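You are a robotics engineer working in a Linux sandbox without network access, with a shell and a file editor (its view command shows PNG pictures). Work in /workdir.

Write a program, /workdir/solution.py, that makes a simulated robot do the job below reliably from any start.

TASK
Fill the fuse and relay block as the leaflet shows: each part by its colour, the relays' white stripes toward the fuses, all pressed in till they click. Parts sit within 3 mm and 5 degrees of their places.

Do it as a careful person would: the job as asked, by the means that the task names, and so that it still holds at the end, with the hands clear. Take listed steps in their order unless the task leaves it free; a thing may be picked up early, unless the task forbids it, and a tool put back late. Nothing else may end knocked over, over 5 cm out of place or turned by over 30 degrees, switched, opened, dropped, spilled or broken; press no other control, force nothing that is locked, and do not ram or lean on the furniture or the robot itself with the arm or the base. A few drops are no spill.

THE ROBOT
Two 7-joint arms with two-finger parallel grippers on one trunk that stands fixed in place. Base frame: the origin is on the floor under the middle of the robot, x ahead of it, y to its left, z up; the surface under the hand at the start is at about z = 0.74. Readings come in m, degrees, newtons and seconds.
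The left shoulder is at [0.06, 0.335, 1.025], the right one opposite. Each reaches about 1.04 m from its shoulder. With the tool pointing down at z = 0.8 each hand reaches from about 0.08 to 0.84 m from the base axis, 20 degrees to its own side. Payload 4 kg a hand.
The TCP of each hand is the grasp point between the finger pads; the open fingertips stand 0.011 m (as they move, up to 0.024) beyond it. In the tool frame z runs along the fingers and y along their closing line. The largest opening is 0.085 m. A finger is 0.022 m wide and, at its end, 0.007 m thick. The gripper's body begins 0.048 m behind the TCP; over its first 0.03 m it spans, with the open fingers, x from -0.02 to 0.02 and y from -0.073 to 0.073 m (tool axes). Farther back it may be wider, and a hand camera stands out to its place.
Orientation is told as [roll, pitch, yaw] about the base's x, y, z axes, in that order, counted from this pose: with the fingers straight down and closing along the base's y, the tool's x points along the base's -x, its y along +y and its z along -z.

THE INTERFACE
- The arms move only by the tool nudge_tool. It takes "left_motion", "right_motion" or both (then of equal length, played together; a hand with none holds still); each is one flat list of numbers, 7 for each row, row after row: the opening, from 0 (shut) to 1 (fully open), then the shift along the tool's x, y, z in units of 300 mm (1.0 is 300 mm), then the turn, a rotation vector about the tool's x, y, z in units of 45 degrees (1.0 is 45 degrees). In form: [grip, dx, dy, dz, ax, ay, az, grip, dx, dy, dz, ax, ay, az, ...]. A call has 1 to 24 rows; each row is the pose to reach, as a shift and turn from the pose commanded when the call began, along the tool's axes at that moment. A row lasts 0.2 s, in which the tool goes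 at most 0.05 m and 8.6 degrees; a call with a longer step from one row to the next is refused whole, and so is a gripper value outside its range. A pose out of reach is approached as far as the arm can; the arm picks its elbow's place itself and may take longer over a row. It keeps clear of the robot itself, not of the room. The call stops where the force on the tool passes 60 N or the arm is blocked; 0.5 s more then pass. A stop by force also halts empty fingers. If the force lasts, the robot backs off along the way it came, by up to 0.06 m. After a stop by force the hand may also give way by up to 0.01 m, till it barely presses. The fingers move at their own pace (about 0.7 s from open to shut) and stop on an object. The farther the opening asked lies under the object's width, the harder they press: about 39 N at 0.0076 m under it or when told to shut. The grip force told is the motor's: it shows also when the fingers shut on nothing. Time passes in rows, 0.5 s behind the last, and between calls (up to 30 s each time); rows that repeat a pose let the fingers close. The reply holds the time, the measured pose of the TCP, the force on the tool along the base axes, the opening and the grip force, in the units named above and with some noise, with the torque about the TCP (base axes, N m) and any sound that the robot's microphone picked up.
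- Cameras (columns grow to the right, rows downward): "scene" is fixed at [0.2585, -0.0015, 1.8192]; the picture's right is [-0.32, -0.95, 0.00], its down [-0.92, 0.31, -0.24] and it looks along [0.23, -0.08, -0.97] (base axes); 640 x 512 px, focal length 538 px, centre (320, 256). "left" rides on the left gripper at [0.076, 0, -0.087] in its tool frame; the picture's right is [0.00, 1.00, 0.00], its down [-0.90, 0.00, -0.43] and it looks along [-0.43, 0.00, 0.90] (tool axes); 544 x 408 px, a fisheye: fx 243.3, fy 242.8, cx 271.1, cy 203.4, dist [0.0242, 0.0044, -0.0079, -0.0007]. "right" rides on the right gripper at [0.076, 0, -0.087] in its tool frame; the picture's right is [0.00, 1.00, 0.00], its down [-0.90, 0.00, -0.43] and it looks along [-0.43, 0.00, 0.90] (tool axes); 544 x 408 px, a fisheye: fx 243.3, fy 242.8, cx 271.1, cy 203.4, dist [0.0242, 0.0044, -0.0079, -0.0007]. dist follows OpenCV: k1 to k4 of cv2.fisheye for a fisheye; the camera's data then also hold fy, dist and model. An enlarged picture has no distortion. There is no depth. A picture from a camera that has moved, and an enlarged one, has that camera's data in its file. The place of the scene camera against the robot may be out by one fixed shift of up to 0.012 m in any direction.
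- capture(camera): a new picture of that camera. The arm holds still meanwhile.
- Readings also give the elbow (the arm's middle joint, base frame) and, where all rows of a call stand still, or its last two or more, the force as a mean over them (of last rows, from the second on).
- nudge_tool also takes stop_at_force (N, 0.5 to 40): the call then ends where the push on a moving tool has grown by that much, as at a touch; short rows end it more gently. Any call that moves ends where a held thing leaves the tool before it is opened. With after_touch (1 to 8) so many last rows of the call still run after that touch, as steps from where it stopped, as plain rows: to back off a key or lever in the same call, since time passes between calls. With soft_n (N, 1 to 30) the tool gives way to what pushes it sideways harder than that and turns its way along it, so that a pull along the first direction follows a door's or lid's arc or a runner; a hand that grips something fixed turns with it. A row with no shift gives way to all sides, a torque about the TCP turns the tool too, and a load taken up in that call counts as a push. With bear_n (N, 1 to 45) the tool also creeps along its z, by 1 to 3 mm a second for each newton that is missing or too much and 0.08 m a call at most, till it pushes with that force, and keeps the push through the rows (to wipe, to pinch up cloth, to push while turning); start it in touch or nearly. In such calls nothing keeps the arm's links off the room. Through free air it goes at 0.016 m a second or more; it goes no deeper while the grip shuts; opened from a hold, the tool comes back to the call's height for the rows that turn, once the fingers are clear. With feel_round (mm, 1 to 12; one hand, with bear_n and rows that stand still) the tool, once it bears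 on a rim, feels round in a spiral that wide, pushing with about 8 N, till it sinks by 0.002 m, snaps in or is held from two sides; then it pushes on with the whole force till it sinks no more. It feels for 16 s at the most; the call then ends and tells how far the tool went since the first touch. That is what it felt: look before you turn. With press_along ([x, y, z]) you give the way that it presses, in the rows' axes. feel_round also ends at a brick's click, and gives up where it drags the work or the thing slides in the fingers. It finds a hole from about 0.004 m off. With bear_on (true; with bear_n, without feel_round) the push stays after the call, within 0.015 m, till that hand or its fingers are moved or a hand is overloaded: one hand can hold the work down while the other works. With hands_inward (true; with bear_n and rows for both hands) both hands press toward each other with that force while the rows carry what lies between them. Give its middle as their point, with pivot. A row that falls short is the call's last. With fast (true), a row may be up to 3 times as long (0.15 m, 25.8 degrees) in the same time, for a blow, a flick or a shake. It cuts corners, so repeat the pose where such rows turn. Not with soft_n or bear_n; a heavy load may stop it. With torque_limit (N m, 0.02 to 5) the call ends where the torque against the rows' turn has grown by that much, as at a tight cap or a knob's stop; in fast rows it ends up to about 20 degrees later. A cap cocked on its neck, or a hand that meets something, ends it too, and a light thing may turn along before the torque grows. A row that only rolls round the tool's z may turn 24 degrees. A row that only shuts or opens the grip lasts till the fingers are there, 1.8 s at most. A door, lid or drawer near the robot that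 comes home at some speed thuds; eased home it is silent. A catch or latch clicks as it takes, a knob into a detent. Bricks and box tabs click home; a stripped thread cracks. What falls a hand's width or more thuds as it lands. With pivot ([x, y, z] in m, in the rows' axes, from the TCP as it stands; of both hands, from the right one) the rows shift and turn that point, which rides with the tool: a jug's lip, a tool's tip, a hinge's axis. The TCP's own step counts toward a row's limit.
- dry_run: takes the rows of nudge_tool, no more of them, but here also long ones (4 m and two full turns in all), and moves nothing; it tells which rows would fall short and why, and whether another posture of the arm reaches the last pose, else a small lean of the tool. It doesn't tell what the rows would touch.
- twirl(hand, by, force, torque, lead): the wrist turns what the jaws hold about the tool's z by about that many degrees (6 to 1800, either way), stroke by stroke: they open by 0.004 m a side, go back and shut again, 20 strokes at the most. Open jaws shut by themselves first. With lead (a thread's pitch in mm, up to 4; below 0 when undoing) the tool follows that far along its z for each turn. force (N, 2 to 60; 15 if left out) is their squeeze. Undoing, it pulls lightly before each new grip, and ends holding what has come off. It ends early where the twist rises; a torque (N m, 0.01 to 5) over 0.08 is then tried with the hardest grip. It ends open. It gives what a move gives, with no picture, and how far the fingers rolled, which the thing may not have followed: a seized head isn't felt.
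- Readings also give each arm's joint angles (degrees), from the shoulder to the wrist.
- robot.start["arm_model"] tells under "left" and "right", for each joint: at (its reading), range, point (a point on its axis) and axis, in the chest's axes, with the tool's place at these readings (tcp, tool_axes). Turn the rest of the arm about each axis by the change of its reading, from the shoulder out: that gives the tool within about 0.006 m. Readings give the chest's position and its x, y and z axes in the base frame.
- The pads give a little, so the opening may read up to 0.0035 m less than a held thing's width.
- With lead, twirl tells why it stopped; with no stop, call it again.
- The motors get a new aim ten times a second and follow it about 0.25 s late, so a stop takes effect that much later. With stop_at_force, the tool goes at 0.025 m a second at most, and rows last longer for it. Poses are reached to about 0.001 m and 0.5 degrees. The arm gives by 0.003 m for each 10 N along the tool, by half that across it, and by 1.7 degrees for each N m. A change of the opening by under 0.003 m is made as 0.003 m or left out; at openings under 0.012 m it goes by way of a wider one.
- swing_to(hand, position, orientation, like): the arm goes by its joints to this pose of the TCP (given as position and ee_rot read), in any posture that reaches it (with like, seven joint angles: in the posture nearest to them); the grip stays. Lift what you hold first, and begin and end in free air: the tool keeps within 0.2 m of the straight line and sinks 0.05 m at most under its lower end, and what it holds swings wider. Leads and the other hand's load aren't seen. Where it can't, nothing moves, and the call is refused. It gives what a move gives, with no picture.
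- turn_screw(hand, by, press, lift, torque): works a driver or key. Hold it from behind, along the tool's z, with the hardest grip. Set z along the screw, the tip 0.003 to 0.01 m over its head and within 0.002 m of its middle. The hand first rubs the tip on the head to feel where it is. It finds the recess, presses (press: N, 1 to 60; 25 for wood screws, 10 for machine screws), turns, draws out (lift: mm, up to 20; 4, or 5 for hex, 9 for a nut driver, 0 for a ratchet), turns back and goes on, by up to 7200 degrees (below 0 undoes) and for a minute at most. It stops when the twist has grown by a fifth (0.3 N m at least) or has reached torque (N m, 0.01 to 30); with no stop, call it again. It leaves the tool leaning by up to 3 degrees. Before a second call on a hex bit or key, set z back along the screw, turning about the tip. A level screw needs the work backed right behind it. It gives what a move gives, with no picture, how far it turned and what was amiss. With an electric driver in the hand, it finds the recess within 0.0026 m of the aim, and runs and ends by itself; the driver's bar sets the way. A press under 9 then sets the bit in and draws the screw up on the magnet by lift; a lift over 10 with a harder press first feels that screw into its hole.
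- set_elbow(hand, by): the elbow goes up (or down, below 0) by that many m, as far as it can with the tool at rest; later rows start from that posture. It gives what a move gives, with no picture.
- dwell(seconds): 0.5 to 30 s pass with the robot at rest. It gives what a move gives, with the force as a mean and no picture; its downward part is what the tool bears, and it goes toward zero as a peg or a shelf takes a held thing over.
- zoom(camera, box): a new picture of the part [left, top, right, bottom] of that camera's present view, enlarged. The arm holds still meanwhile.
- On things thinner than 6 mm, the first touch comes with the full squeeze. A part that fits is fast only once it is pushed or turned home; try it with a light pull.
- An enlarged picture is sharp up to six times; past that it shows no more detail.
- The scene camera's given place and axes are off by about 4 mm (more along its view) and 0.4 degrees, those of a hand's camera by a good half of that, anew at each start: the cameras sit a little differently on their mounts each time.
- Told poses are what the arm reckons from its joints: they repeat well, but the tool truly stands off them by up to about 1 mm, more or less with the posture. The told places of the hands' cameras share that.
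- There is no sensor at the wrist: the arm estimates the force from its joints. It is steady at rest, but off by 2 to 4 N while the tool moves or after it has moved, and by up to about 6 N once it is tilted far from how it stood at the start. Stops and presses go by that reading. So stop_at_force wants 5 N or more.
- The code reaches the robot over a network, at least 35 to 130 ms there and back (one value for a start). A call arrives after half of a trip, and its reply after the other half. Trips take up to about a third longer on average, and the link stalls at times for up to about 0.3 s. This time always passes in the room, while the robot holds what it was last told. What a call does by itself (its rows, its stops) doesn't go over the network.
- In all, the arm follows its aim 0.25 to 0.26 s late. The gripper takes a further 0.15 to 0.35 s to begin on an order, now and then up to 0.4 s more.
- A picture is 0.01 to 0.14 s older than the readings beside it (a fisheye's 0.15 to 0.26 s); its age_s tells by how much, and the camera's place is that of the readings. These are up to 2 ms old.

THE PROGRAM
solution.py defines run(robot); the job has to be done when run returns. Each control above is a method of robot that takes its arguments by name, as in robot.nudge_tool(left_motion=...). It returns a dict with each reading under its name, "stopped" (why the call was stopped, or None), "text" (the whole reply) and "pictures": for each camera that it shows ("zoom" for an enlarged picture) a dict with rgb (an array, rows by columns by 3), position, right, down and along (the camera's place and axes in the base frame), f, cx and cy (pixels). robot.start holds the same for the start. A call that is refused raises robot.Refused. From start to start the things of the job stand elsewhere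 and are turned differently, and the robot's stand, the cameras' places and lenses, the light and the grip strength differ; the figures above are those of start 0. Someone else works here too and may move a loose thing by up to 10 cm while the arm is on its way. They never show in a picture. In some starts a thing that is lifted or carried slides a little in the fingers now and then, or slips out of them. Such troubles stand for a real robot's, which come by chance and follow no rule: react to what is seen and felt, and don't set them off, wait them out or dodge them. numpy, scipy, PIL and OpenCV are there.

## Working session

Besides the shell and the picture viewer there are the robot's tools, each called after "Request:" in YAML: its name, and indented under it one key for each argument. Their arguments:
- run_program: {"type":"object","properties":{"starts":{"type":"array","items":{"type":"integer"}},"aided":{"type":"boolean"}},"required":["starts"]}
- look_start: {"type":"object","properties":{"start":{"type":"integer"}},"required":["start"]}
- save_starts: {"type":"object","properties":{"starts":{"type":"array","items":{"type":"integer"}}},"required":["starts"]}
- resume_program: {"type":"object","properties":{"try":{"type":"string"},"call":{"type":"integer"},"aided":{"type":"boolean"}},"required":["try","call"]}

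Start 0 reads:
time: 0.0
left_position: [0.4231, 0.1796, 1.0661]
left_ee_rot: [0.0, 0.0, 0.0]
left_contact_force: [0.0, 0.0, 0.0]
left_torque: [0.0, 0.0, 0.0]
left_grip_width: 0.0851
left_finger_force: 0.0
left_joint angles: [2.6, 13.3, -25.2, 88.9, 5.7, 79.1, 151.7]
left_elbow: [0.155, 0.3319, 1.435]
right_position: [0.5038, -0.2035, 1.0295]
right_ee_rot: [0.0, 0.0, 0.0]
right_contact_force: [0.0, 0.0, 0.0]
right_torque: [0.0, 0.0, 0.0]
right_grip_width: 0.0851
right_finger_force: 0.1
right_joint angles: [-17.1, 31.6, -55.5, 80.9, 26.0, 80.9, 141.5]
right_elbow: [0.2638, -0.4012, 1.3858]
chest position: [-0.0, 0.0, 1.0249]
chest axes: [[1.0, -0.0004, 0.0], [0.0004, 1.0, 0.0], [0.0, 0.0, 1.0]]
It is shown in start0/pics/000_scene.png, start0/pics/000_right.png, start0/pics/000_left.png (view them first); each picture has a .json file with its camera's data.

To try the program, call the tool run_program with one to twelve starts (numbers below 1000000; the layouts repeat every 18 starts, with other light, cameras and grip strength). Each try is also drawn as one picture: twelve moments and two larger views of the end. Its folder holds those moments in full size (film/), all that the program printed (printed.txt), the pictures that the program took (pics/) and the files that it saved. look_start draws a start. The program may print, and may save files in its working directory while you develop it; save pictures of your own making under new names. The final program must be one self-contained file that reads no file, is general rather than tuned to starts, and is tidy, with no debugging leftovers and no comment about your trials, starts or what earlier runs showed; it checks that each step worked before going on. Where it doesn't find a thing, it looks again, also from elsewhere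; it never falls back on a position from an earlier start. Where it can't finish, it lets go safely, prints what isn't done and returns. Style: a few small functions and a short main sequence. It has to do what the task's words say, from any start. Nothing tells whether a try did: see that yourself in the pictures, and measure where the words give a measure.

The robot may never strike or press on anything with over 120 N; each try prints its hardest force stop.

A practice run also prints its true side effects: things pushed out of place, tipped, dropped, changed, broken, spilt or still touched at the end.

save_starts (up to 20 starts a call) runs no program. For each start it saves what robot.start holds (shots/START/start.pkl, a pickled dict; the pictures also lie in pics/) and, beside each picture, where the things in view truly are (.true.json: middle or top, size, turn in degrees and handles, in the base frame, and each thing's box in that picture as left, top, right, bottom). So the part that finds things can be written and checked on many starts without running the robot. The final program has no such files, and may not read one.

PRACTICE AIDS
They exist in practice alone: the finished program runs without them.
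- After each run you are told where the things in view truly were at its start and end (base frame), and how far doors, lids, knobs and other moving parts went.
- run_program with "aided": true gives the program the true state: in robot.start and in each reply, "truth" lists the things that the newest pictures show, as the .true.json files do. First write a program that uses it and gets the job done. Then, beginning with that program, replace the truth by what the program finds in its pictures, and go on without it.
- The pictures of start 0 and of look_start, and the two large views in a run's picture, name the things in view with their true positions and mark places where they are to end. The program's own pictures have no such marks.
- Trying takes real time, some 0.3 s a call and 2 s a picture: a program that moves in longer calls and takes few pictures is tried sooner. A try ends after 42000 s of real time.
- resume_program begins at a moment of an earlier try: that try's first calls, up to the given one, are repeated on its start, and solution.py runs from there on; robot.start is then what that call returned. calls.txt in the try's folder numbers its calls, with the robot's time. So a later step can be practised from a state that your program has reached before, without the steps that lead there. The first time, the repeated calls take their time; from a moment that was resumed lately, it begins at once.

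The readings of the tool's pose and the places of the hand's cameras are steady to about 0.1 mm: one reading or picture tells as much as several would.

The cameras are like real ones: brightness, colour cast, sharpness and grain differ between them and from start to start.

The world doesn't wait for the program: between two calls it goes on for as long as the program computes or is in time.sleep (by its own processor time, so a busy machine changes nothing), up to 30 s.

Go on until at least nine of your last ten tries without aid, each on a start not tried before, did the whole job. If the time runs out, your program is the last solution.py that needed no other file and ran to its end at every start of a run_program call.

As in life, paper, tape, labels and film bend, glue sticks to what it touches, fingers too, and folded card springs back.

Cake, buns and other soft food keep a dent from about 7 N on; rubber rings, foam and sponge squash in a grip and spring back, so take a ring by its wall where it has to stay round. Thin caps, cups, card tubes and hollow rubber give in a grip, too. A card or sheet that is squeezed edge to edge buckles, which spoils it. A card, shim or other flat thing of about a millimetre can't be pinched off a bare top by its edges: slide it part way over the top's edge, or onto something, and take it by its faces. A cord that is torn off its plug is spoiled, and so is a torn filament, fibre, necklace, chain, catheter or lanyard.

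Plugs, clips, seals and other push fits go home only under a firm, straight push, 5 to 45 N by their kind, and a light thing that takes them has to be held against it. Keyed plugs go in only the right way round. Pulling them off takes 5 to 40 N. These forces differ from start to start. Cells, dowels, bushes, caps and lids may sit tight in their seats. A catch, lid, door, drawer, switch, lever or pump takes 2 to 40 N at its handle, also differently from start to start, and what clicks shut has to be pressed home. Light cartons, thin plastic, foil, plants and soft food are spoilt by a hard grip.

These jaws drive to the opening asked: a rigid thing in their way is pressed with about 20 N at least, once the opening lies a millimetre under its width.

```bash
cd /workdir; ls -laR . | head -50; cat start0/pics/*.json; nproc; free -g; python3 -c "import cv2, scipy, numpy; print(cv2.__version__, scipy.__version__, numpy.__version__)"
```

```text
.:
total 16
drwxr-xr-x  4 agent agent 4096 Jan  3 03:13 .
drwxr-xr-x 22 root  root  4096 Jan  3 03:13 ..
drwxr-xr-x  2 agent agent 4096 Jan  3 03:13 pics
drwxr-xr-x  3 agent agent 4096 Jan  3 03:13 start0

./pics:
total 8
drwxr-xr-x 2 agent agent 4096 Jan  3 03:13 .
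drwxr-xr-x 4 agent agent 4096 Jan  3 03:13 ..

./start0:
total 12
drwxr-xr-x 3 agent agent 4096 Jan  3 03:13 .
drwxr-xr-x 4 agent agent 4096 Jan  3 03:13 ..
drwxr-xr-x 2 agent agent 4096 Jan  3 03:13 pics

./start0/pics:
total 1176
drwxr-xr-x 2 agent agent   4096 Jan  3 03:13 .
drwxr-xr-x 3 agent agent   4096 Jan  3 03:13 ..
-rw-r--r-- 1 agent agent    271 Jan  1  1970 000_left.json
-rw-r--r-- 1 agent agent 332877 Jan  1  1970 000_left.png
-rw-r--r-- 1 agent agent    273 Jan  1  1970 000_right.json
-rw-r--r-- 1 agent agent 311805 Jan  1  1970 000_right.png
-rw-r--r-- 1 agent agent    196 Jan  1  1970 000_scene.json
-rw-r--r-- 1 agent agent 531995 Jan  1  1970 000_scene.png
{"position": [0.3482, 0.1798, 1.1527], "right": [-0.0005, 1.0, 0.001], "down": [0.9028, 0.0001, 0.4301], "along": [0.4301, 0.0011, -0.9028], "f": 243.3, "cx": 271.1, "cy": 203.4, "fy": 242.8, "dist": [0.0242, 0.0044, -0.0079, -0.0007], "model": "fisheye", "age_s": 0.202}{"position": [0.4281, -0.2046, 1.1159], "right": [0.0006, 1.0, 0.0006], "down": [0.9024, -0.0009, 0.4308], "along": [0.4308, 0.0002, -0.9024], "f": 243.3, "cx": 271.1, "cy": 203.4, "fy": 242.8, "dist": [0.0242, 0.0044, -0.0079, -0.0007], "model": "fisheye", "age_s": 0.219}{"position": [0.2585, -0.0015, 1.8192], "right": [-0.3193, -0.9477, 0.0], "down": [-0.92, 0.3099, -0.24], "along": [0.2275, -0.0766, -0.9708], "f": 537.9, "cx": 320.0, "cy": 256.0, "age_s": 0.108}2
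               total        used        free      shared  buff/cache   available
Mem:               3           0           3           0           0           3
Swap:              0           0           0
4.12.0 1.16.1 2.3.5
```

View /workdir/start0/pics/000_scene.png

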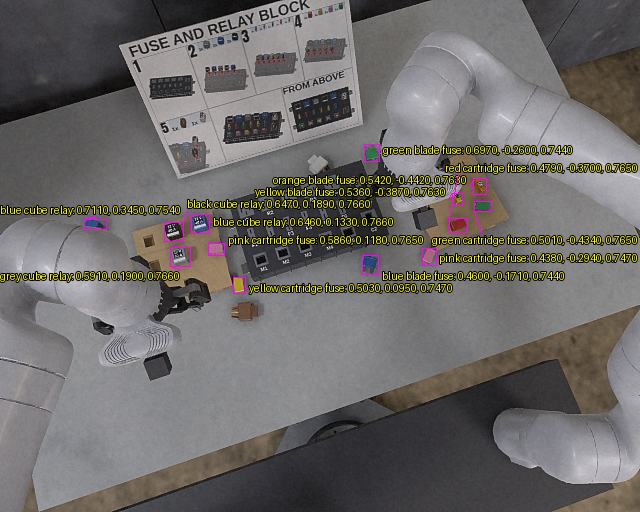

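View /workdir/start0/pics/000_right.png

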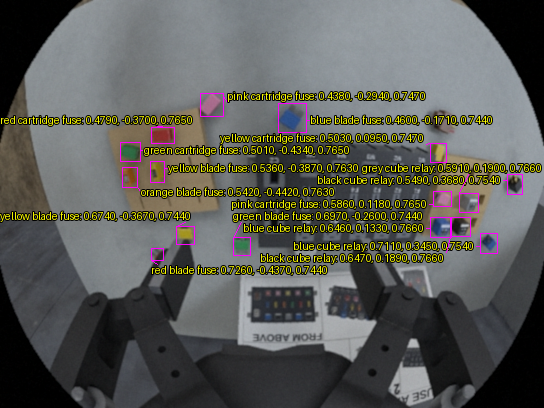

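View /workdir/start0/pics/000_left.png

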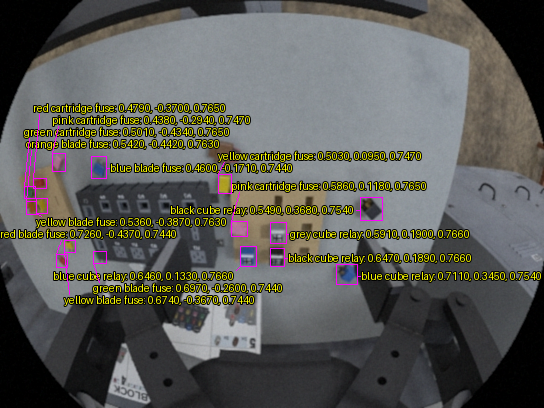

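Request:
save_starts:
  starts: [0,1,2,3,4,5,6,7,8,9,10,11,12,13,14,15,16,17]

```text
shots/0: start.pkl, pics/000_scene.true.json, pics/000_right.true.json, pics/000_left.true.json
shots/1: start.pkl, pics/000_scene.true.json, pics/000_right.true.json, pics/000_left.true.json
shots/2: start.pkl, pics/000_scene.true.json, pics/000_right.true.json, pics/000_left.true.json
shots/3: start.pkl, pics/000_scene.true.json, pics/000_right.true.json, pics/000_left.true.json
shots/4: start.pkl, pics/000_scene.true.json, pics/000_right.true.json, pics/000_left.true.json
shots/5: start.pkl, pics/000_scene.true.json, pics/000_right.true.json, pics/000_left.true.json
shots/6: start.pkl, pics/000_scene.true.json, pics/000_right.true.json, pics/000_left.true.json
shots/7: start.pkl, pics/000_scene.true.json, pics/000_right.true.json, pics/000_left.true.json
shots/8: start.pkl, pics/000_scene.true.json, pics/000_right.true.json, pics/000_left.true.json
shots/9: start.pkl, pics/000_scene.true.json, pics/000_right.true.json, pics/000_left.true.json
shots/10: start.pkl, pics/000_scene.true.json, pics/000_right.true.json, pics/000_left.true.json
shots/11: start.pkl, pics/000_scene.true.json, pics/000_right.true.json, pics/000_left.true.json
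shots/12: start.pkl, pics/000_scene.true.json, pics/000_right.true.json, pics/000_left.true.json
shots/13: start.pkl, pics/000_scene.true.json, pics/000_right.true.json, pics/000_left.true.json
shots/14: start.pkl, pics/000_scene.true.json, pics/000_right.true.json, pics/000_left.true.json
shots/15: start.pkl, pics/000_scene.true.json, pics/000_right.true.json, pics/000_left.true.json
shots/16: start.pkl, pics/000_scene.true.json, pics/000_right.true.json, pics/000_left.true.json
shots/17: start.pkl, pics/000_scene.true.json, pics/000_right.true.json, pics/000_left.true.json
```

Request:
look_start:
  start: 1

```text
time: 0.0
left_position: [0.3998, 0.483, 1.1026]
left_ee_rot: [0.0, 0.0, 0.0]
left_contact_force: [0.0, 0.0, 0.0]
left_torque: [0.0, 0.0, 0.0]
left_grip_width: 0.0851
left_finger_force: 0.1
left_joint angles: [12.5, 9.2, 44.6, 88.3, -6.4, 85.2, -147.7]
left_elbow: [0.1308, 0.3221, 1.439]
right_position: [0.3741, 0.0371, 1.0311]
right_ee_rot: [0.1, 0.0, 0.0]
right_contact_force: [0.0, 0.0, 0.0]
right_torque: [0.0, 0.0, 0.0]
right_grip_width: 0.0851
right_finger_force: 0.1
right_joint angles: [49.2, 24.7, -0.1, 77.5, 0.0, 77.7, 130.7]
right_elbow: [0.179, -0.201, 1.4069]
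chest position: [0.0001, -0.0, 1.0249]
chest axes: [[1.0, -0.0004, 0.0], [0.0004, 1.0, 0.0], [0.0, 0.0, 1.0]]
pictures: runs/002_start1/pics/000_scene.png, runs/002_start1/pics/000_right.png, runs/002_start1/pics/000_left.png
```

```bash
cd /workdir; ls shots/0/pics; cat shots/0/pics/000_scene.true.json; echo; python3 -c "
import pickle
d=pickle.load(open('shots/0/start.pkl','rb'))
for k,v in d.items():
    if k=='pictures':
        for c,p in v.items(): print(c,{a:(b.shape if a=='rgb' else b) for a,b in p.items()})
    else: print(k,v)
"
```

```text
000_left.json
000_left.png
000_left.true.json
000_right.json
000_right.png
000_right.true.json
000_scene.json
000_scene.png
000_scene.true.json
{"time_s": 0.0, "things": [{"name": "black cube relay", "centre": [0.549, 0.368, 0.754], "size": [0.028, 0.028, 0.038], "yaw": -132.0, "tilt": 90, "foot_top_z": [0.74, 0.768]}, {"name": "blue cube relay", "centre": [0.711, 0.345, 0.754], "size": [0.028, 0.028, 0.038], "yaw": -122.0, "tilt": 90, "foot_top_z": [0.74, 0.768], "box": [84, 219, 106, 229]}, {"name": "grey cube relay", "centre": [0.591, 0.19, 0.766], "size": [0.028, 0.028, 0.038], "yaw": -91.0, "tilt": 0, "foot_top_z": [0.747, 0.785], "box": [170, 247, 190, 266]}, {"name": "black cube relay", "centre": [0.647, 0.189, 0.766], "size": [0.028, 0.028, 0.038], "yaw": -91.0, "tilt": 0, "foot_top_z": [0.747, 0.785], "box": [164, 222, 183, 241]}, {"name": "blue cube relay", "centre": [0.646, 0.133, 0.766], "size": [0.028, 0.028, 0.038], "yaw": -91.0, "tilt": 0, "foot_top_z": [0.747, 0.785], "box": [191, 214, 209, 233]}, {"name": "yellow blade fuse", "centre": [0.536, -0.387, 0.763], "size": [0.009, 0.028, 0.034], "yaw": -84.0, "tilt": 0, "foot_top_z": [0.746, 0.78], "box": [452, 193, 462, 205]}, {"name": "red blade fuse", "centre":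 [0.726, -0.437, 0.744], "size": [0.009, 0.028, 0.034], "yaw": -136.0, "tilt": 90, "foot_top_z": [0.74, 0.749]}, {"name": "green blade fuse", "centre": [0.697, -0.26, 0.744], "size": [0.009, 0.028, 0.034], "yaw": -3.0, "tilt": 90, "foot_top_z": [0.74, 0.749], "box": [364, 144, 379, 161]}, {"name": "orange blade fuse", "centre": [0.542, -0.442, 0.763], "size": [0.009, 0.028, 0.034], "yaw": -84.0, "tilt": 0, "foot_top_z": [0.746, 0.78], "box": [473, 178, 486, 194]}, {"name": "yellow blade fuse", "centre": [0.674, -0.367, 0.744], "size": [0.009, 0.028, 0.034], "yaw": -1.0, "tilt": 90, "foot_top_z": [0.74, 0.749]}, {"name": "blue blade fuse", "centre": [0.46, -0.171, 0.744], "size": [0.009, 0.028, 0.034], "yaw": 147.0, "tilt": 90, "foot_top_z": [0.74, 0.749], "box": [362, 255, 378, 274]}, {"name": "green cartridge fuse", "centre": [0.501, -0.434, 0.765], "size": [0.018, 0.015, 0.029], "yaw": 162.0, "tilt": 90, "foot_top_z": [0.758, 0.773], "box": [474, 201, 491, 211]}, {"name": "pink cartridge fuse", "centre": [0.586, 0.118, 0.765], "size": [0.018, 0.015, 0.029], "yaw": -12.0, "tilt": 90, "foot_top_z": [0.758, 0.773], "box": [208, 243, 224, 255]}, {"name": "yellow cartridge fuse", "centre": [0.503, 0.095, 0.747], "size": [0.018, 0.015, 0.029], "yaw": 81.0, "tilt": 90, "foot_top_z": [0.74, 0.755], "box": [233, 277, 245, 293]}, {"name": "pink cartridge fuse", "centre": [0.438, -0.294, 0.747], "size": [0.018, 0.015, 0.029], "yaw": 46.0, "tilt": 90, "foot_top_z": [0.74, 0.755], "box": [422, 248, 436, 265]}, {"name": "red cartridge fuse", "centre": [0.479, -0.37, 0.765], "size": [0.018, 0.015, 0.029], "yaw": 1.0, "tilt": 90, "foot_top_z": [0.758, 0.773], "box": [449, 218, 467, 232]}]}
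stopped None
text time: 0.0
left_position: [0.4231, 0.1796, 1.0661]
left_ee_rot: [0.0, 0.0, 0.0]
left_contact_force: [0.0, 0.0, 0.0]
left_torque: [0.0, 0.0, 0.0]
left_grip_width: 0.0851
left_finger_force: 0.0
left_joint angles: [2.6, 13.3, -25.2, 88.9, 5.7, 79.1, 151.7]
left_elbow: [0.155, 0.3319, 1.435]
right_position: [0.5038, -0.2035, 1.0295]
right_ee_rot: [0.0, 0.0, 0.0]
right_contact_force: [0.0, 0.0, 0.0]
right_torque: [0.0, 0.0, 0.0]
right_grip_width: 0.0851
right_finger_force: 0.1
right_joint angles: [-17.1, 31.6, -55.5, 80.9, 26.0, 80.9, 141.5]
right_elbow: [0.2638, -0.4012, 1.3858]
chest position: [-0.0, 0.0, 1.0249]
chest axes: [[1.0, -0.0004, 0.0], [0.0004, 1.0, 0.0], [0.0, 0.0, 1.0]]
time 0.0
left_position [0.4231, 0.1796, 1.0661]
left_ee_rot [0.0, 0.0, 0.0]
left_contact_force [0.0, 0.0, 0.0]
left_torque [0.0, 0.0, 0.0]
left_grip_width 0.0851
left_finger_force 0.0
left_joint angles [2.6, 13.3, -25.2, 88.9, 5.7, 79.1, 151.7]
left_elbow [0.155, 0.3319, 1.435]
right_position [0.5038, -0.2035, 1.0295]
right_ee_rot [0.0, 0.0, 0.0]
right_contact_force [0.0, 0.0, 0.0]
right_torque [0.0, 0.0, 0.0]
right_grip_width 0.0851
right_finger_force 0.1
right_joint angles [-17.1, 31.6, -55.5, 80.9, 26.0, 80.9, 141.5]
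right_elbow [0.2638, -0.4012, 1.3858]
chest position [-0.0, 0.0, 1.0249]
chest axes [[1.0, -0.0004, 0.0], [0.0004, 1.0, 0.0], [0.0, 0.0, 1.0]]
scene {'position': array([ 2.5850e-01, -1.5000e-03,  1.8192e+00]), 'right': array([-0.3193, -0.9477,  0.    ]), 'down': array([-0.92  ,  0.3099, -0.24  ]), 'along': array([ 0.2275, -0.0766, -0.9708]), 'f': 537.9, 'cx': 320.0, 'cy': 256.0, 'age_s': 0.108, 'rgb': (512, 640, 3)}
right {'position': array([ 0.4281, -0.2046,  1.1159]), 'right': array([6.e-04, 1.e+00, 6.e-04]), 'down': array([ 9.024e-01, -9.000e-04,  4.308e-01]), 'along': array([ 4.308e-01,  2.000e-04, -9.024e-01]), 'f': 243.3, 'cx': 271.1, 'cy': 203.4, 'fy': 242.8, 'dist': array([ 0.0242,  0.0044, -0.0079, -0.0007]), 'model': 'fisheye', 'age_s': 0.219, 'rgb': (408, 544, 3)}
left {'position': array([0.3482, 0.1798, 1.1527]), 'right': array([-5.e-04,  1.e+00,  1.e-03]), 'down': array([9.028e-01, 1.000e-04, 4.301e-01]), 'along': array([ 0.4301,  0.0011, -0.9028]), 'f': 243.3, 'cx': 271.1, 'cy': 203.4, 'fy': 242.8, 'dist': array([ 0.0242,  0.0044, -0.0079, -0.0007]), 'model': 'fisheye', 'age_s': 0.202, 'rgb': (408, 544, 3)}
arm_model {'left': {'at': [2.58, 13.35, -25.2, 88.9, 5.74, 79.09, 151.68], 'range': [[-175.0, 175.0], [-126.0, 126.0], [-175.0, 175.0], [2.0, 145.0], [-175.0, 175.0], [-117.0, 117.0], [-175.0, 175.0]], 'point': [[0.06, 0.33, -0.1284], [0.0602, 0.3354, 0.0], [0.109, 0.3395, 0.2047], [0.1547, 0.3317, 0.41], [0.332, 0.2291, 0.371], [0.4235, 0.1797, 0.3509], [0.4233, 0.1796, 0.1834]], 'axis': [[0.0, 0.0, -1.0], [0.045, 0.999, 0.0], [0.2306, -0.0104, 0.973], [0.4546, 0.8853, -0.0983], [0.8646, -0.4651, -0.1902], [0.4737, 0.8807, -0.0001], [-0.0008, 0.0003, -1.0]], 'slides': [False, False, False, False, False, False, False], 'tcp': [0.4232, 0.1797, 0.0414], 'tool_axes':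 [[-1.0, -0.0007, 0.0008], [-0.0007, 1.0, 0.0003], [-0.0008, 0.0003, -1.0]]}, 'right': {'at': [-17.1, 31.62, -55.55, 80.9, 25.97, 80.9, 141.53], 'range': [[-175.0, 175.0], [-126.0, 126.0], [-175.0, 175.0], [2.0, 145.0], [-175.0, 175.0], [-117.0, 117.0], [-175.0, 175.0]], 'point': [[0.06, -0.33, -0.1284], [0.0584, -0.3351, 0.0], [0.162, -0.3737, 0.1792], [0.2641, -0.4013, 0.3611], [0.4221, -0.2686, 0.3309], [0.5039, -0.2034, 0.3141], [0.5038, -0.2033, 0.1467]], 'axis': [[0.0, 0.0, 1.0], [0.2941, 0.9558, 0.0], [-0.5011, 0.1542, -0.8516], [-0.5048, 0.7472, 0.4323], [-0.7733, -0.614, 0.1581], [-0.6218, 0.7832, 0.0], [-0.0001, 0.0, 1.0]], 'slides': [False, False, False, False, False, False, False], 'tcp': [0.5039, -0.2033, 0.0046], 'tool_axes': [[-1.0, 0.0003, -0.0001], [0.0003, 1.0, 0.0], [0.0001, 0.0, -1.0]]}}
```

```bash
cd /workdir; python3 -c "
import pickle, numpy as np, cv2
ims=[]
for s in range(18):
    d=pickle.load(open(f'shots/{s}/start.pkl','rb'))
    im=d['pictures']['scene']['rgb'][:,:,::-1].copy()
    cv2.putText(im,str(s),(5,30),0,1,(0,255,255),2)
    ims.append(im)
for k in range(3):
    a=ims[k*6:k*6+6]
    cv2.imwrite(f'pics/m{k}.png',np.vstack([np.hstack(a[:3]),np.hstack(a[3:])]))
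"
```

```text
(no output)
```

View /workdir/pics/m0.png

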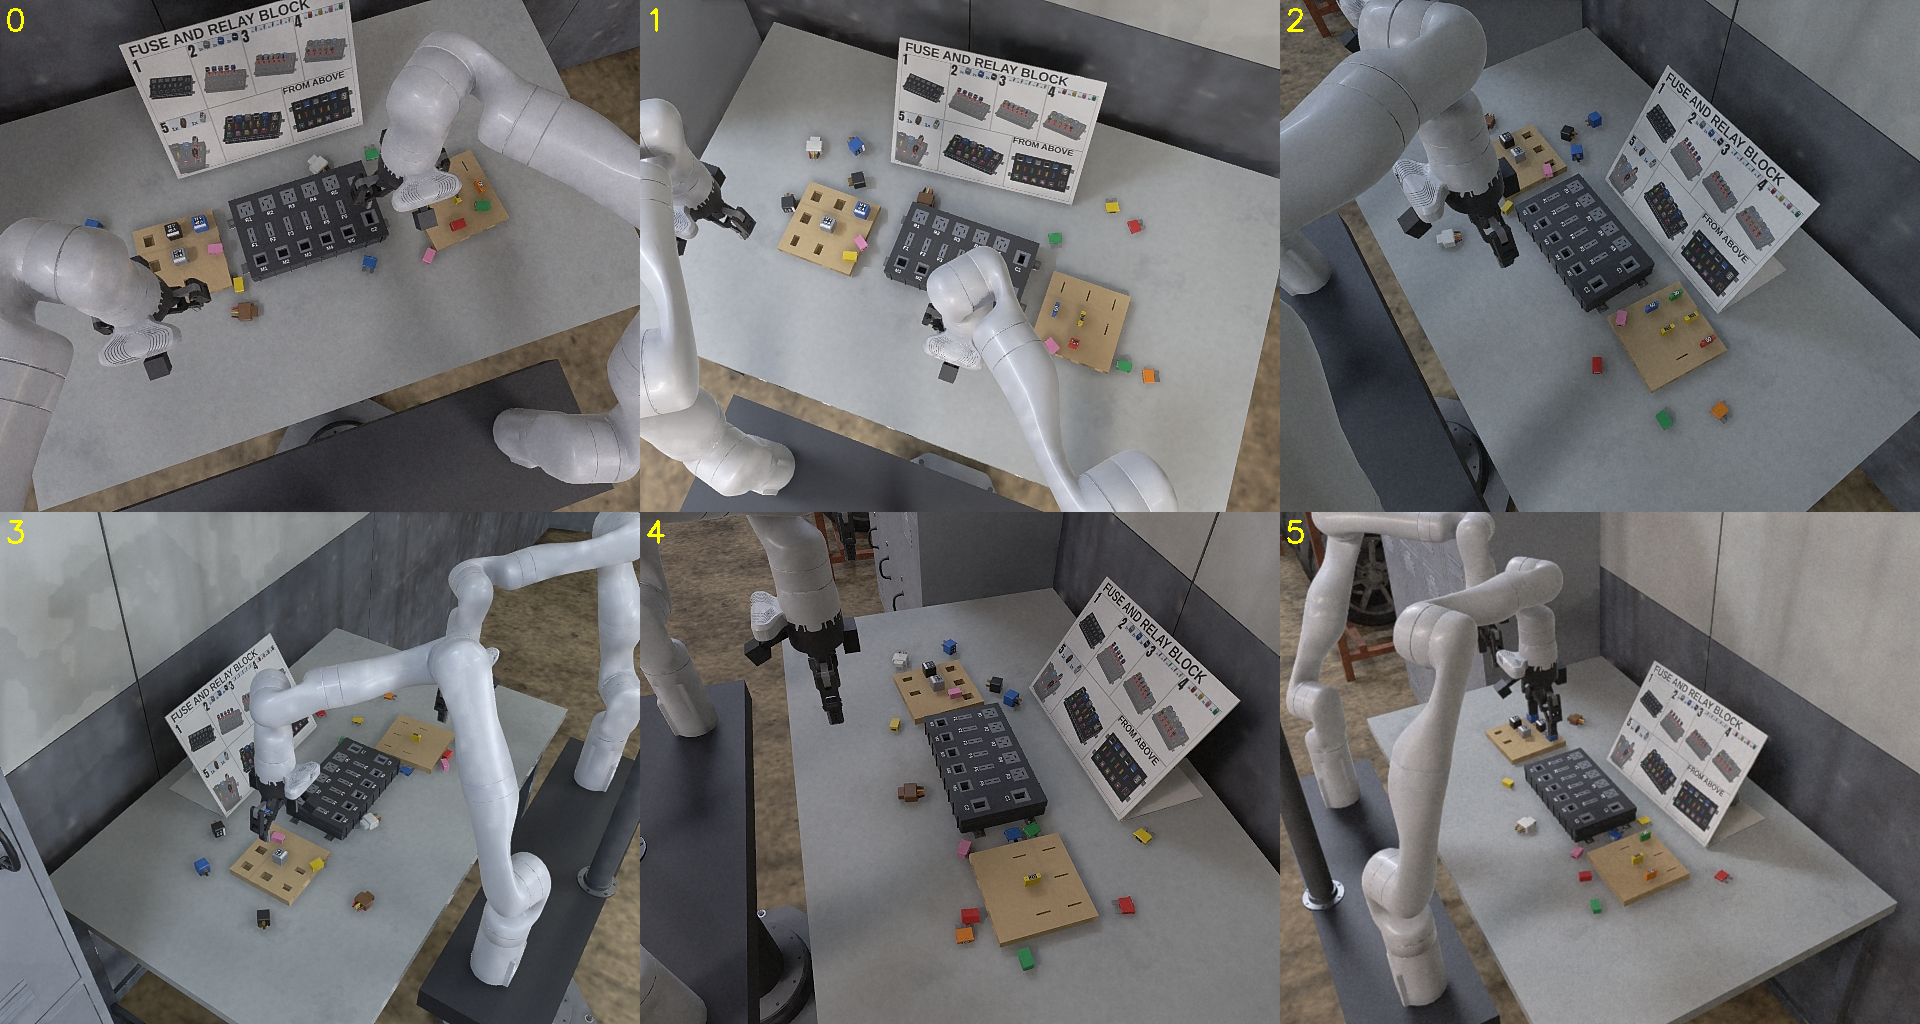

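View /workdir/pics/m1.png

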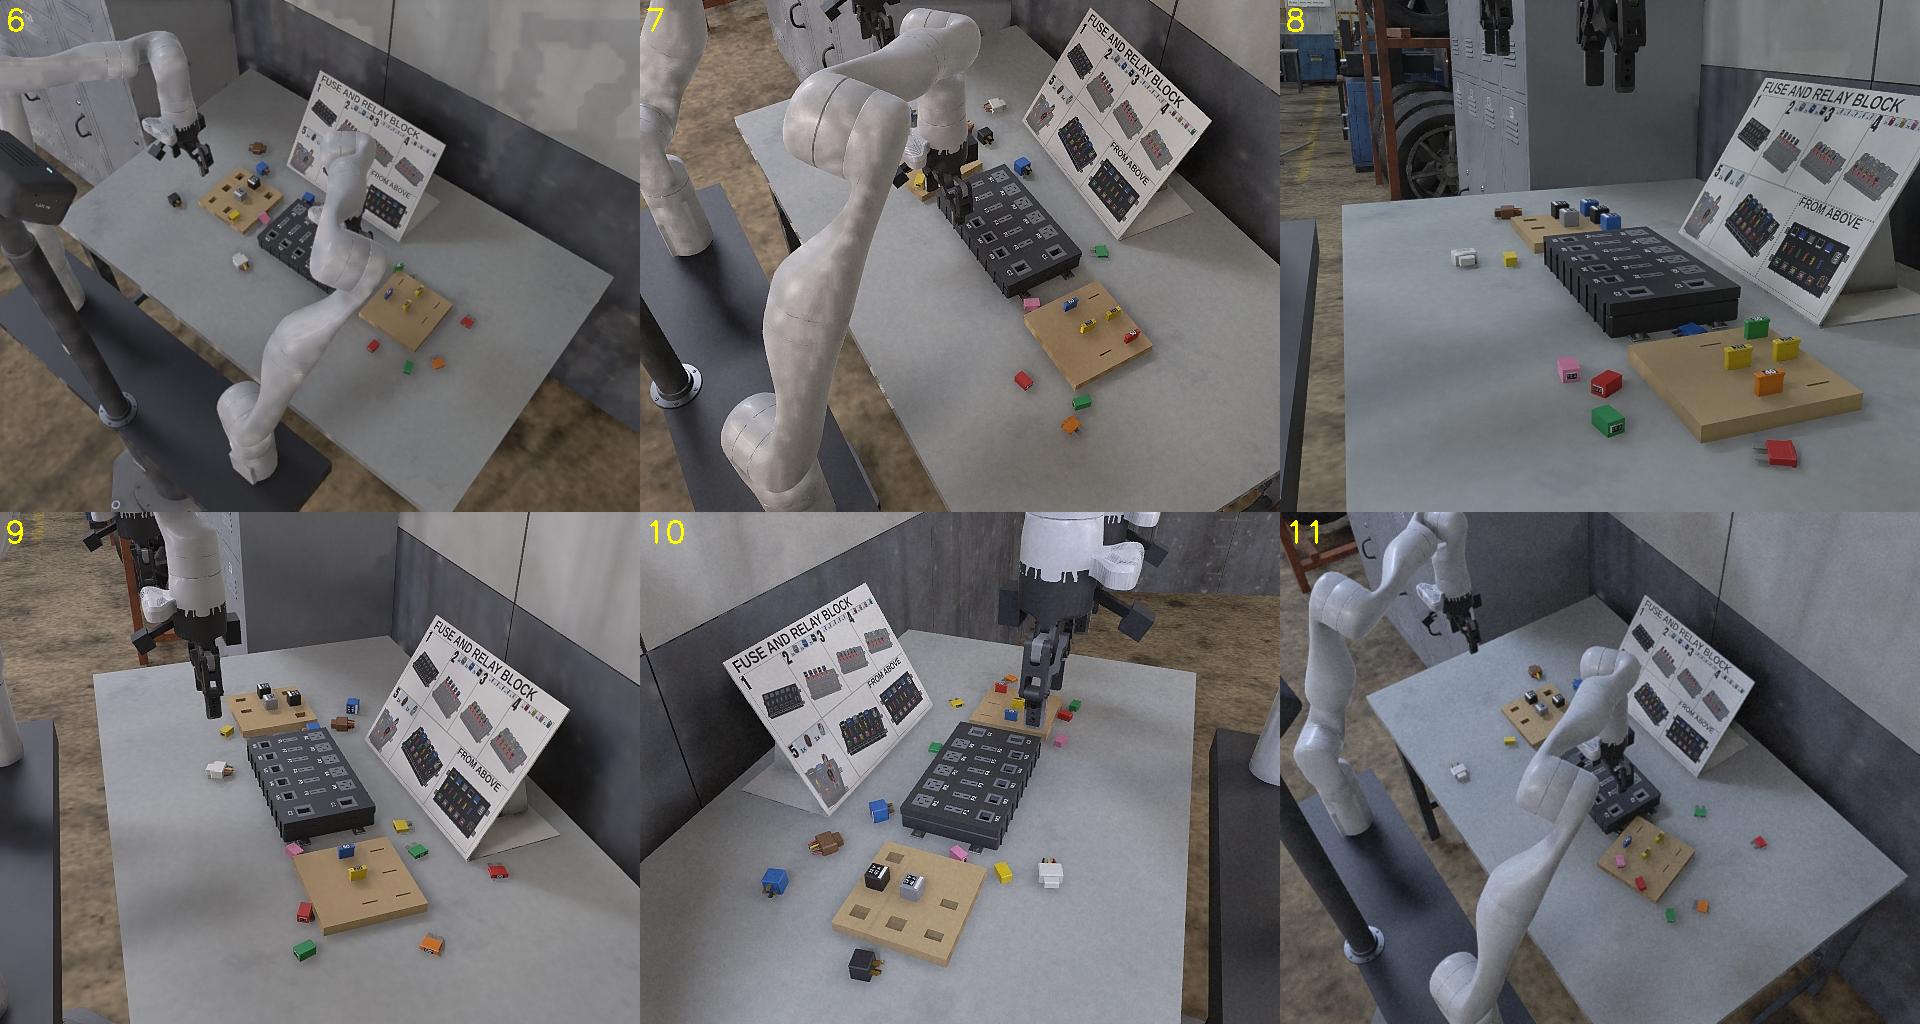

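View /workdir/pics/m2.png

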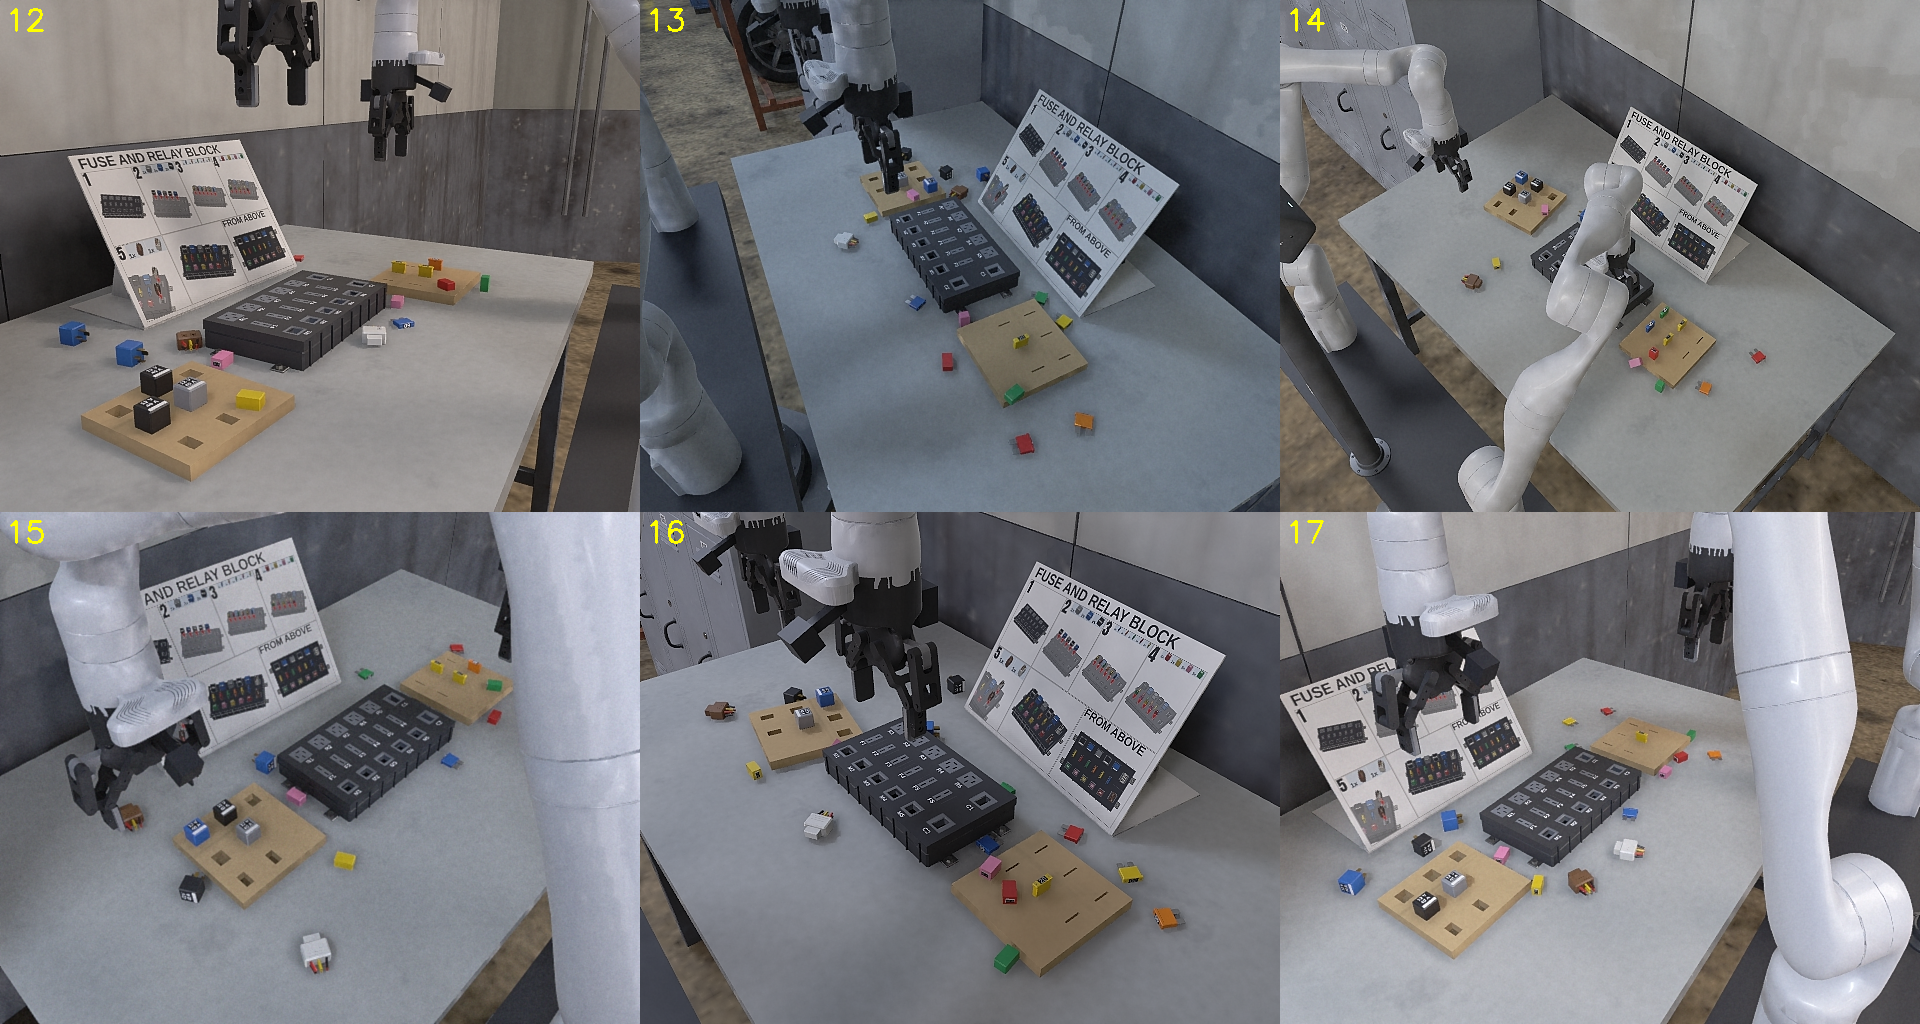

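```bash
cd /workdir; cat > solution.py <<'EOF'
import numpy as np, cv2
def run(robot):
    print(robot.start.keys())
    if 'truth' in robot.start: print(robot.start['truth'])
    for i,b in enumerate([[100,0,380,224],[120,30,240,126],[180,15,300,111],[250,0,370,96],[150,90,270,186],[210,80,330,176],[270,60,390,156],[215,150,395,294],[220,180,320,260],[290,145,350,193],[215,285,275,333]]):
        r=robot.zoom(camera='scene',box=b)
        p=r['pictures']['zoom']
        print(i,{k:(v.shape if k=='rgb' else v) for k,v in p.items()})
    print(r['text'])
EOF
```

```text
(no output)
```

Request:
run_program:
  starts: [0]
  aided: true

```text
start 0: the program ran to its end; ended at 1 s after 11 calls; force stops 0; side effects: none; picture: runs/003_start0/film.png
truly, at the start (base frame, m): black cube relay middle [0.549, 0.368, 0.754], turned -132.0 degrees; blue cube relay middle [0.711, 0.345, 0.754], turned -122.0 degrees; grey cube relay middle [0.591, 0.19, 0.766], turned -91.0 degrees; black cube relay middle [0.647, 0.189, 0.766], turned -91.0 degrees; blue cube relay middle [0.646, 0.133, 0.766], turned -91.0 degrees; yellow blade fuse middle [0.536, -0.387, 0.763], turned -84.0 degrees; red blade fuse middle [0.726, -0.437, 0.744], turned -136.0 degrees; green blade fuse middle [0.697, -0.26, 0.744], turned -3.0 degrees; orange blade fuse middle [0.542, -0.442, 0.763], turned -84.0 degrees; yellow blade fuse middle [0.674, -0.367, 0.744], turned -1.0 degrees; blue blade fuse middle [0.46, -0.171, 0.744], turned 147.0 degrees; green cartridge fuse middle [0.501, -0.434, 0.765], turned 162.0 degrees; pink cartridge fuse middle [0.586, 0.118, 0.765], turned -12.0 degrees; yellow cartridge fuse middle [0.503, 0.095, 0.747], turned 81.0 degrees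; pink cartridge fuse middle [0.438, -0.294, 0.747], turned 46.0 degrees; red cartridge fuse middle [0.479, -0.37, 0.765], turned 1.0 degrees
truly, at the end (base frame, m): black cube relay middle [0.549, 0.368, 0.754], turned -132.0 degrees; blue cube relay middle [0.711, 0.345, 0.754], turned -122.0 degrees; grey cube relay middle [0.591, 0.19, 0.766], turned -91.0 degrees; black cube relay middle [0.647, 0.189, 0.766], turned -91.0 degrees; blue cube relay middle [0.646, 0.133, 0.766], turned -91.0 degrees; yellow blade fuse middle [0.536, -0.387, 0.763], turned -84.0 degrees; red blade fuse middle [0.726, -0.437, 0.744], turned -136.0 degrees; green blade fuse middle [0.697, -0.26, 0.744], turned -3.0 degrees; orange blade fuse middle [0.542, -0.442, 0.763], turned -84.0 degrees; yellow blade fuse middle [0.674, -0.367, 0.744], turned -1.0 degrees; blue blade fuse middle [0.46, -0.171, 0.744], turned 147.0 degrees; green cartridge fuse middle [0.501, -0.434, 0.765], turned 162.0 degrees; pink cartridge fuse middle [0.586, 0.118, 0.765], turned -12.0 degrees; yellow cartridge fuse middle [0.503, 0.095, 0.747], turned 81.0 degrees; pink cartridge fuse middle [0.438, -0.294, 0.747], turned 46.0 degrees; red cartridge fuse middle [0.479, -0.37, 0.765], turned 1.0 degrees
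y([ 2.5850e-01, -1.5000e-03,  1.8192e+00]), 'right': array([-0.3193, -0.9477,  0.    ]), 'down': array([-0.92  ,  0.3099, -0.24  ]), 'along': array([ 0.2275, -0.0766, -0.9708]), 'f': 2869.0, 'cx': 746.7, 'cy': 1285.3, 'age_s': 0.108, 'rgb': (512, 640, 3)}
3 {'position': array([ 2.5850e-01, -1.5000e-03,  1.8192e+00]), 'right': array([-0.3193, -0.9477,  0.    ]), 'down': array([-0.92  ,  0.3099, -0.24  ]), 'along': array([ 0.2275, -0.0766, -0.9708]), 'f': 2869.0, 'cx': 373.3, 'cy': 1365.3, 'age_s': 0.087, 'rgb': (512, 640, 3)}
4 {'position': array([ 2.5850e-01, -1.5000e-03,  1.8192e+00]), 'right': array([-0.3193, -0.9477,  0.    ]), 'down': array([-0.92  ,  0.3099, -0.24  ]), 'along': array([ 0.2275, -0.0766, -0.9708]), 'f': 2869.0, 'cx': 906.7, 'cy': 885.3, 'age_s': 0.09, 'rgb': (512, 640, 3)}
5 {'position': array([ 2.5850e-01, -1.5000e-03,  1.8192e+00]), 'right': array([-0.3193, -0.9477,  0.    ]), 'down': array([-0.92  ,  0.3099, -0.24  ]), 'along': array([ 0.2275, -0.0766, -0.9708]), 'f': 2869.0, 'cx': 586.7, 'cy': 938.7, 'age_s': 0.093, 'rgb': (512, 640, 3)}
6 {'position': array([ 2.5850e-01, -1.5000e-03,  1.8192e+00]), 'right': array([-0.3193, -0.9477,  0.    ]), 'down': array([-0.92  ,  0.3099, -0.24  ]), 'along': array([ 0.2275, -0.0766, -0.9708]), 'f': 2869.0, 'cx': 266.7, 'cy': 1045.3, 'age_s': 0.096, 'rgb': (512, 640, 3)}
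7 {'position': array([ 2.5850e-01, -1.5000e-03,  1.8192e+00]), 'right': array([-0.3193, -0.9477,  0.    ]), 'down': array([-0.92  ,  0.3099, -0.24  ]), 'along': array([ 0.2275, -0.0766, -0.9708]), 'f': 1912.7, 'cx': 373.3, 'cy': 376.9, 'age_s': 0.099, 'rgb': (512, 640, 3)}
8 {'position': array([ 2.5850e-01, -1.5000e-03,  1.8192e+00]), 'right': array([-0.3193, -0.9477,  0.    ]), 'down': array([-0.92  ,  0.3099, -0.24  ]), 'along': array([ 0.2275, -0.0766, -0.9708]), 'f': 3442.8, 'cx': 640.0, 'cy': 486.4, 'age_s': 0.102, 'rgb': (512, 640, 3)}
9 {'position': array([ 2.5850e-01, -1.5000e-03,  1.8192e+00]), 'right': array([-0.3193, -0.9477,  0.    ]), 'down': array([-0.92  ,  0.3099, -0.24  ]), 'along': array([ 0.2275, -0.0766, -0.9708]), 'f': 5738.0, 'cx': 320.0, 'cy': 1184.0, 'age_s': 0.105, 'rgb': (512, 640, 3)}
10 {'position': array([ 2.5850e-01, -1.5000e-03,  1.8192e+00]), 'right': array([-0.3193, -0.9477,  0.    ]), 'down': array([-0.92  ,  0.3099, -0.24  ]), 'along': array([ 0.2275, -0.0766, -0.9708]), 'f': 5738.0, 'cx': 1120.0, 'cy': -309.3, 'age_s': 0.085, 'rgb': (512, 640, 3)}
10.67 times; it has an f, cx and cy of its own
```

```bash
cd /workdir; ls runs/003_start0 runs/003_start0/pics; head -c 1500 runs/003_start0/printed.txt; python3 -c "
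import cv2,glob,numpy as np
f=sorted(glob.glob('runs/003_start0/pics/*zoom*.png'))
a=[cv2.imread(x) for x in f]
cv2.imwrite('pics/z0.png',np.vstack([np.hstack(a[1:4]),np.hstack(a[4:7])]))
cv2.imwrite('pics/z1.png',np.vstack([np.hstack(a[7:9]),np.hstack(a[9:11])]))
"
```

```text
runs/003_start0:
calls.txt
film
film.png
pics
printed.txt
solution.py

runs/003_start0/pics:
000_left.json
000_left.png
000_right.json
000_right.png
000_scene.json
000_scene.png
001_zoom.json
001_zoom.png
002_zoom.json
002_zoom.png
003_zoom.json
003_zoom.png
004_zoom.json
004_zoom.png
005_zoom.json
005_zoom.png
006_zoom.json
006_zoom.png
007_zoom.json
007_zoom.png
008_zoom.json
008_zoom.png
009_zoom.json
009_zoom.png
010_zoom.json
010_zoom.png
011_zoom.json
011_zoom.png
dict_keys(['stopped', 'text', 'time', 'left_position', 'left_ee_rot', 'left_contact_force', 'left_torque', 'left_grip_width', 'left_finger_force', 'left_joint angles', 'left_elbow', 'right_position', 'right_ee_rot', 'right_contact_force', 'right_torque', 'right_grip_width', 'right_finger_force', 'right_joint angles', 'right_elbow', 'chest position', 'chest axes', 'truth', 'pictures', 'arm_model'])
[{'name': 'black cube relay', 'centre': [0.549, 0.368, 0.754], 'size': [0.028, 0.028, 0.038], 'yaw': -132.0, 'tilt': 90, 'foot_top_z': [0.74, 0.768]}, {'name': 'blue cube relay', 'centre': [0.711, 0.345, 0.754], 'size': [0.028, 0.028, 0.038], 'yaw': -122.0, 'tilt': 90, 'foot_top_z': [0.74, 0.768]}, {'name': 'grey cube relay', 'centre': [0.591, 0.19, 0.766], 'size': [0.028, 0.028, 0.038], 'yaw': -91.0, 'tilt': 0, 'foot_top_z': [0.747, 0.785]}, {'name': 'black cube relay', 'centre': [0.647, 0.189, 0.766], 'size': [0.028, 0.028, 0.038], 'yaw': -91.0, 'tilt': 0, 'foot_top_z': [0.747, 0.785]}, {'name': 'blue cube relay', 'centre': [0.646, 0.133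, 0.766], 'size': [0.028, 0.028, 0.038], 'yaw': -91.0, 'tilt': 0, 'foot_top_z': [0.747, 0.785]}, {'name': 'yellow blade fuse', 'centre': [0.536, -0.387, 0.763], 'size': [0.009, 0.028, 0.034], 'yaw': -84.0, 'tilt': 0, 'foot_top_z': [0.746, 0.78]}, {'name': 'red blade fuse', 'centre': [0.726, -0.437, 0.744], 'size': [0.009, 0.028, 0.034], 'yaw': -136.0, 'tilt': 90, 'foot_top_z': [0.74, 0.749]}, {'name': 'green blade fuse', 'centre': [0.697, -0.26, 0.
```

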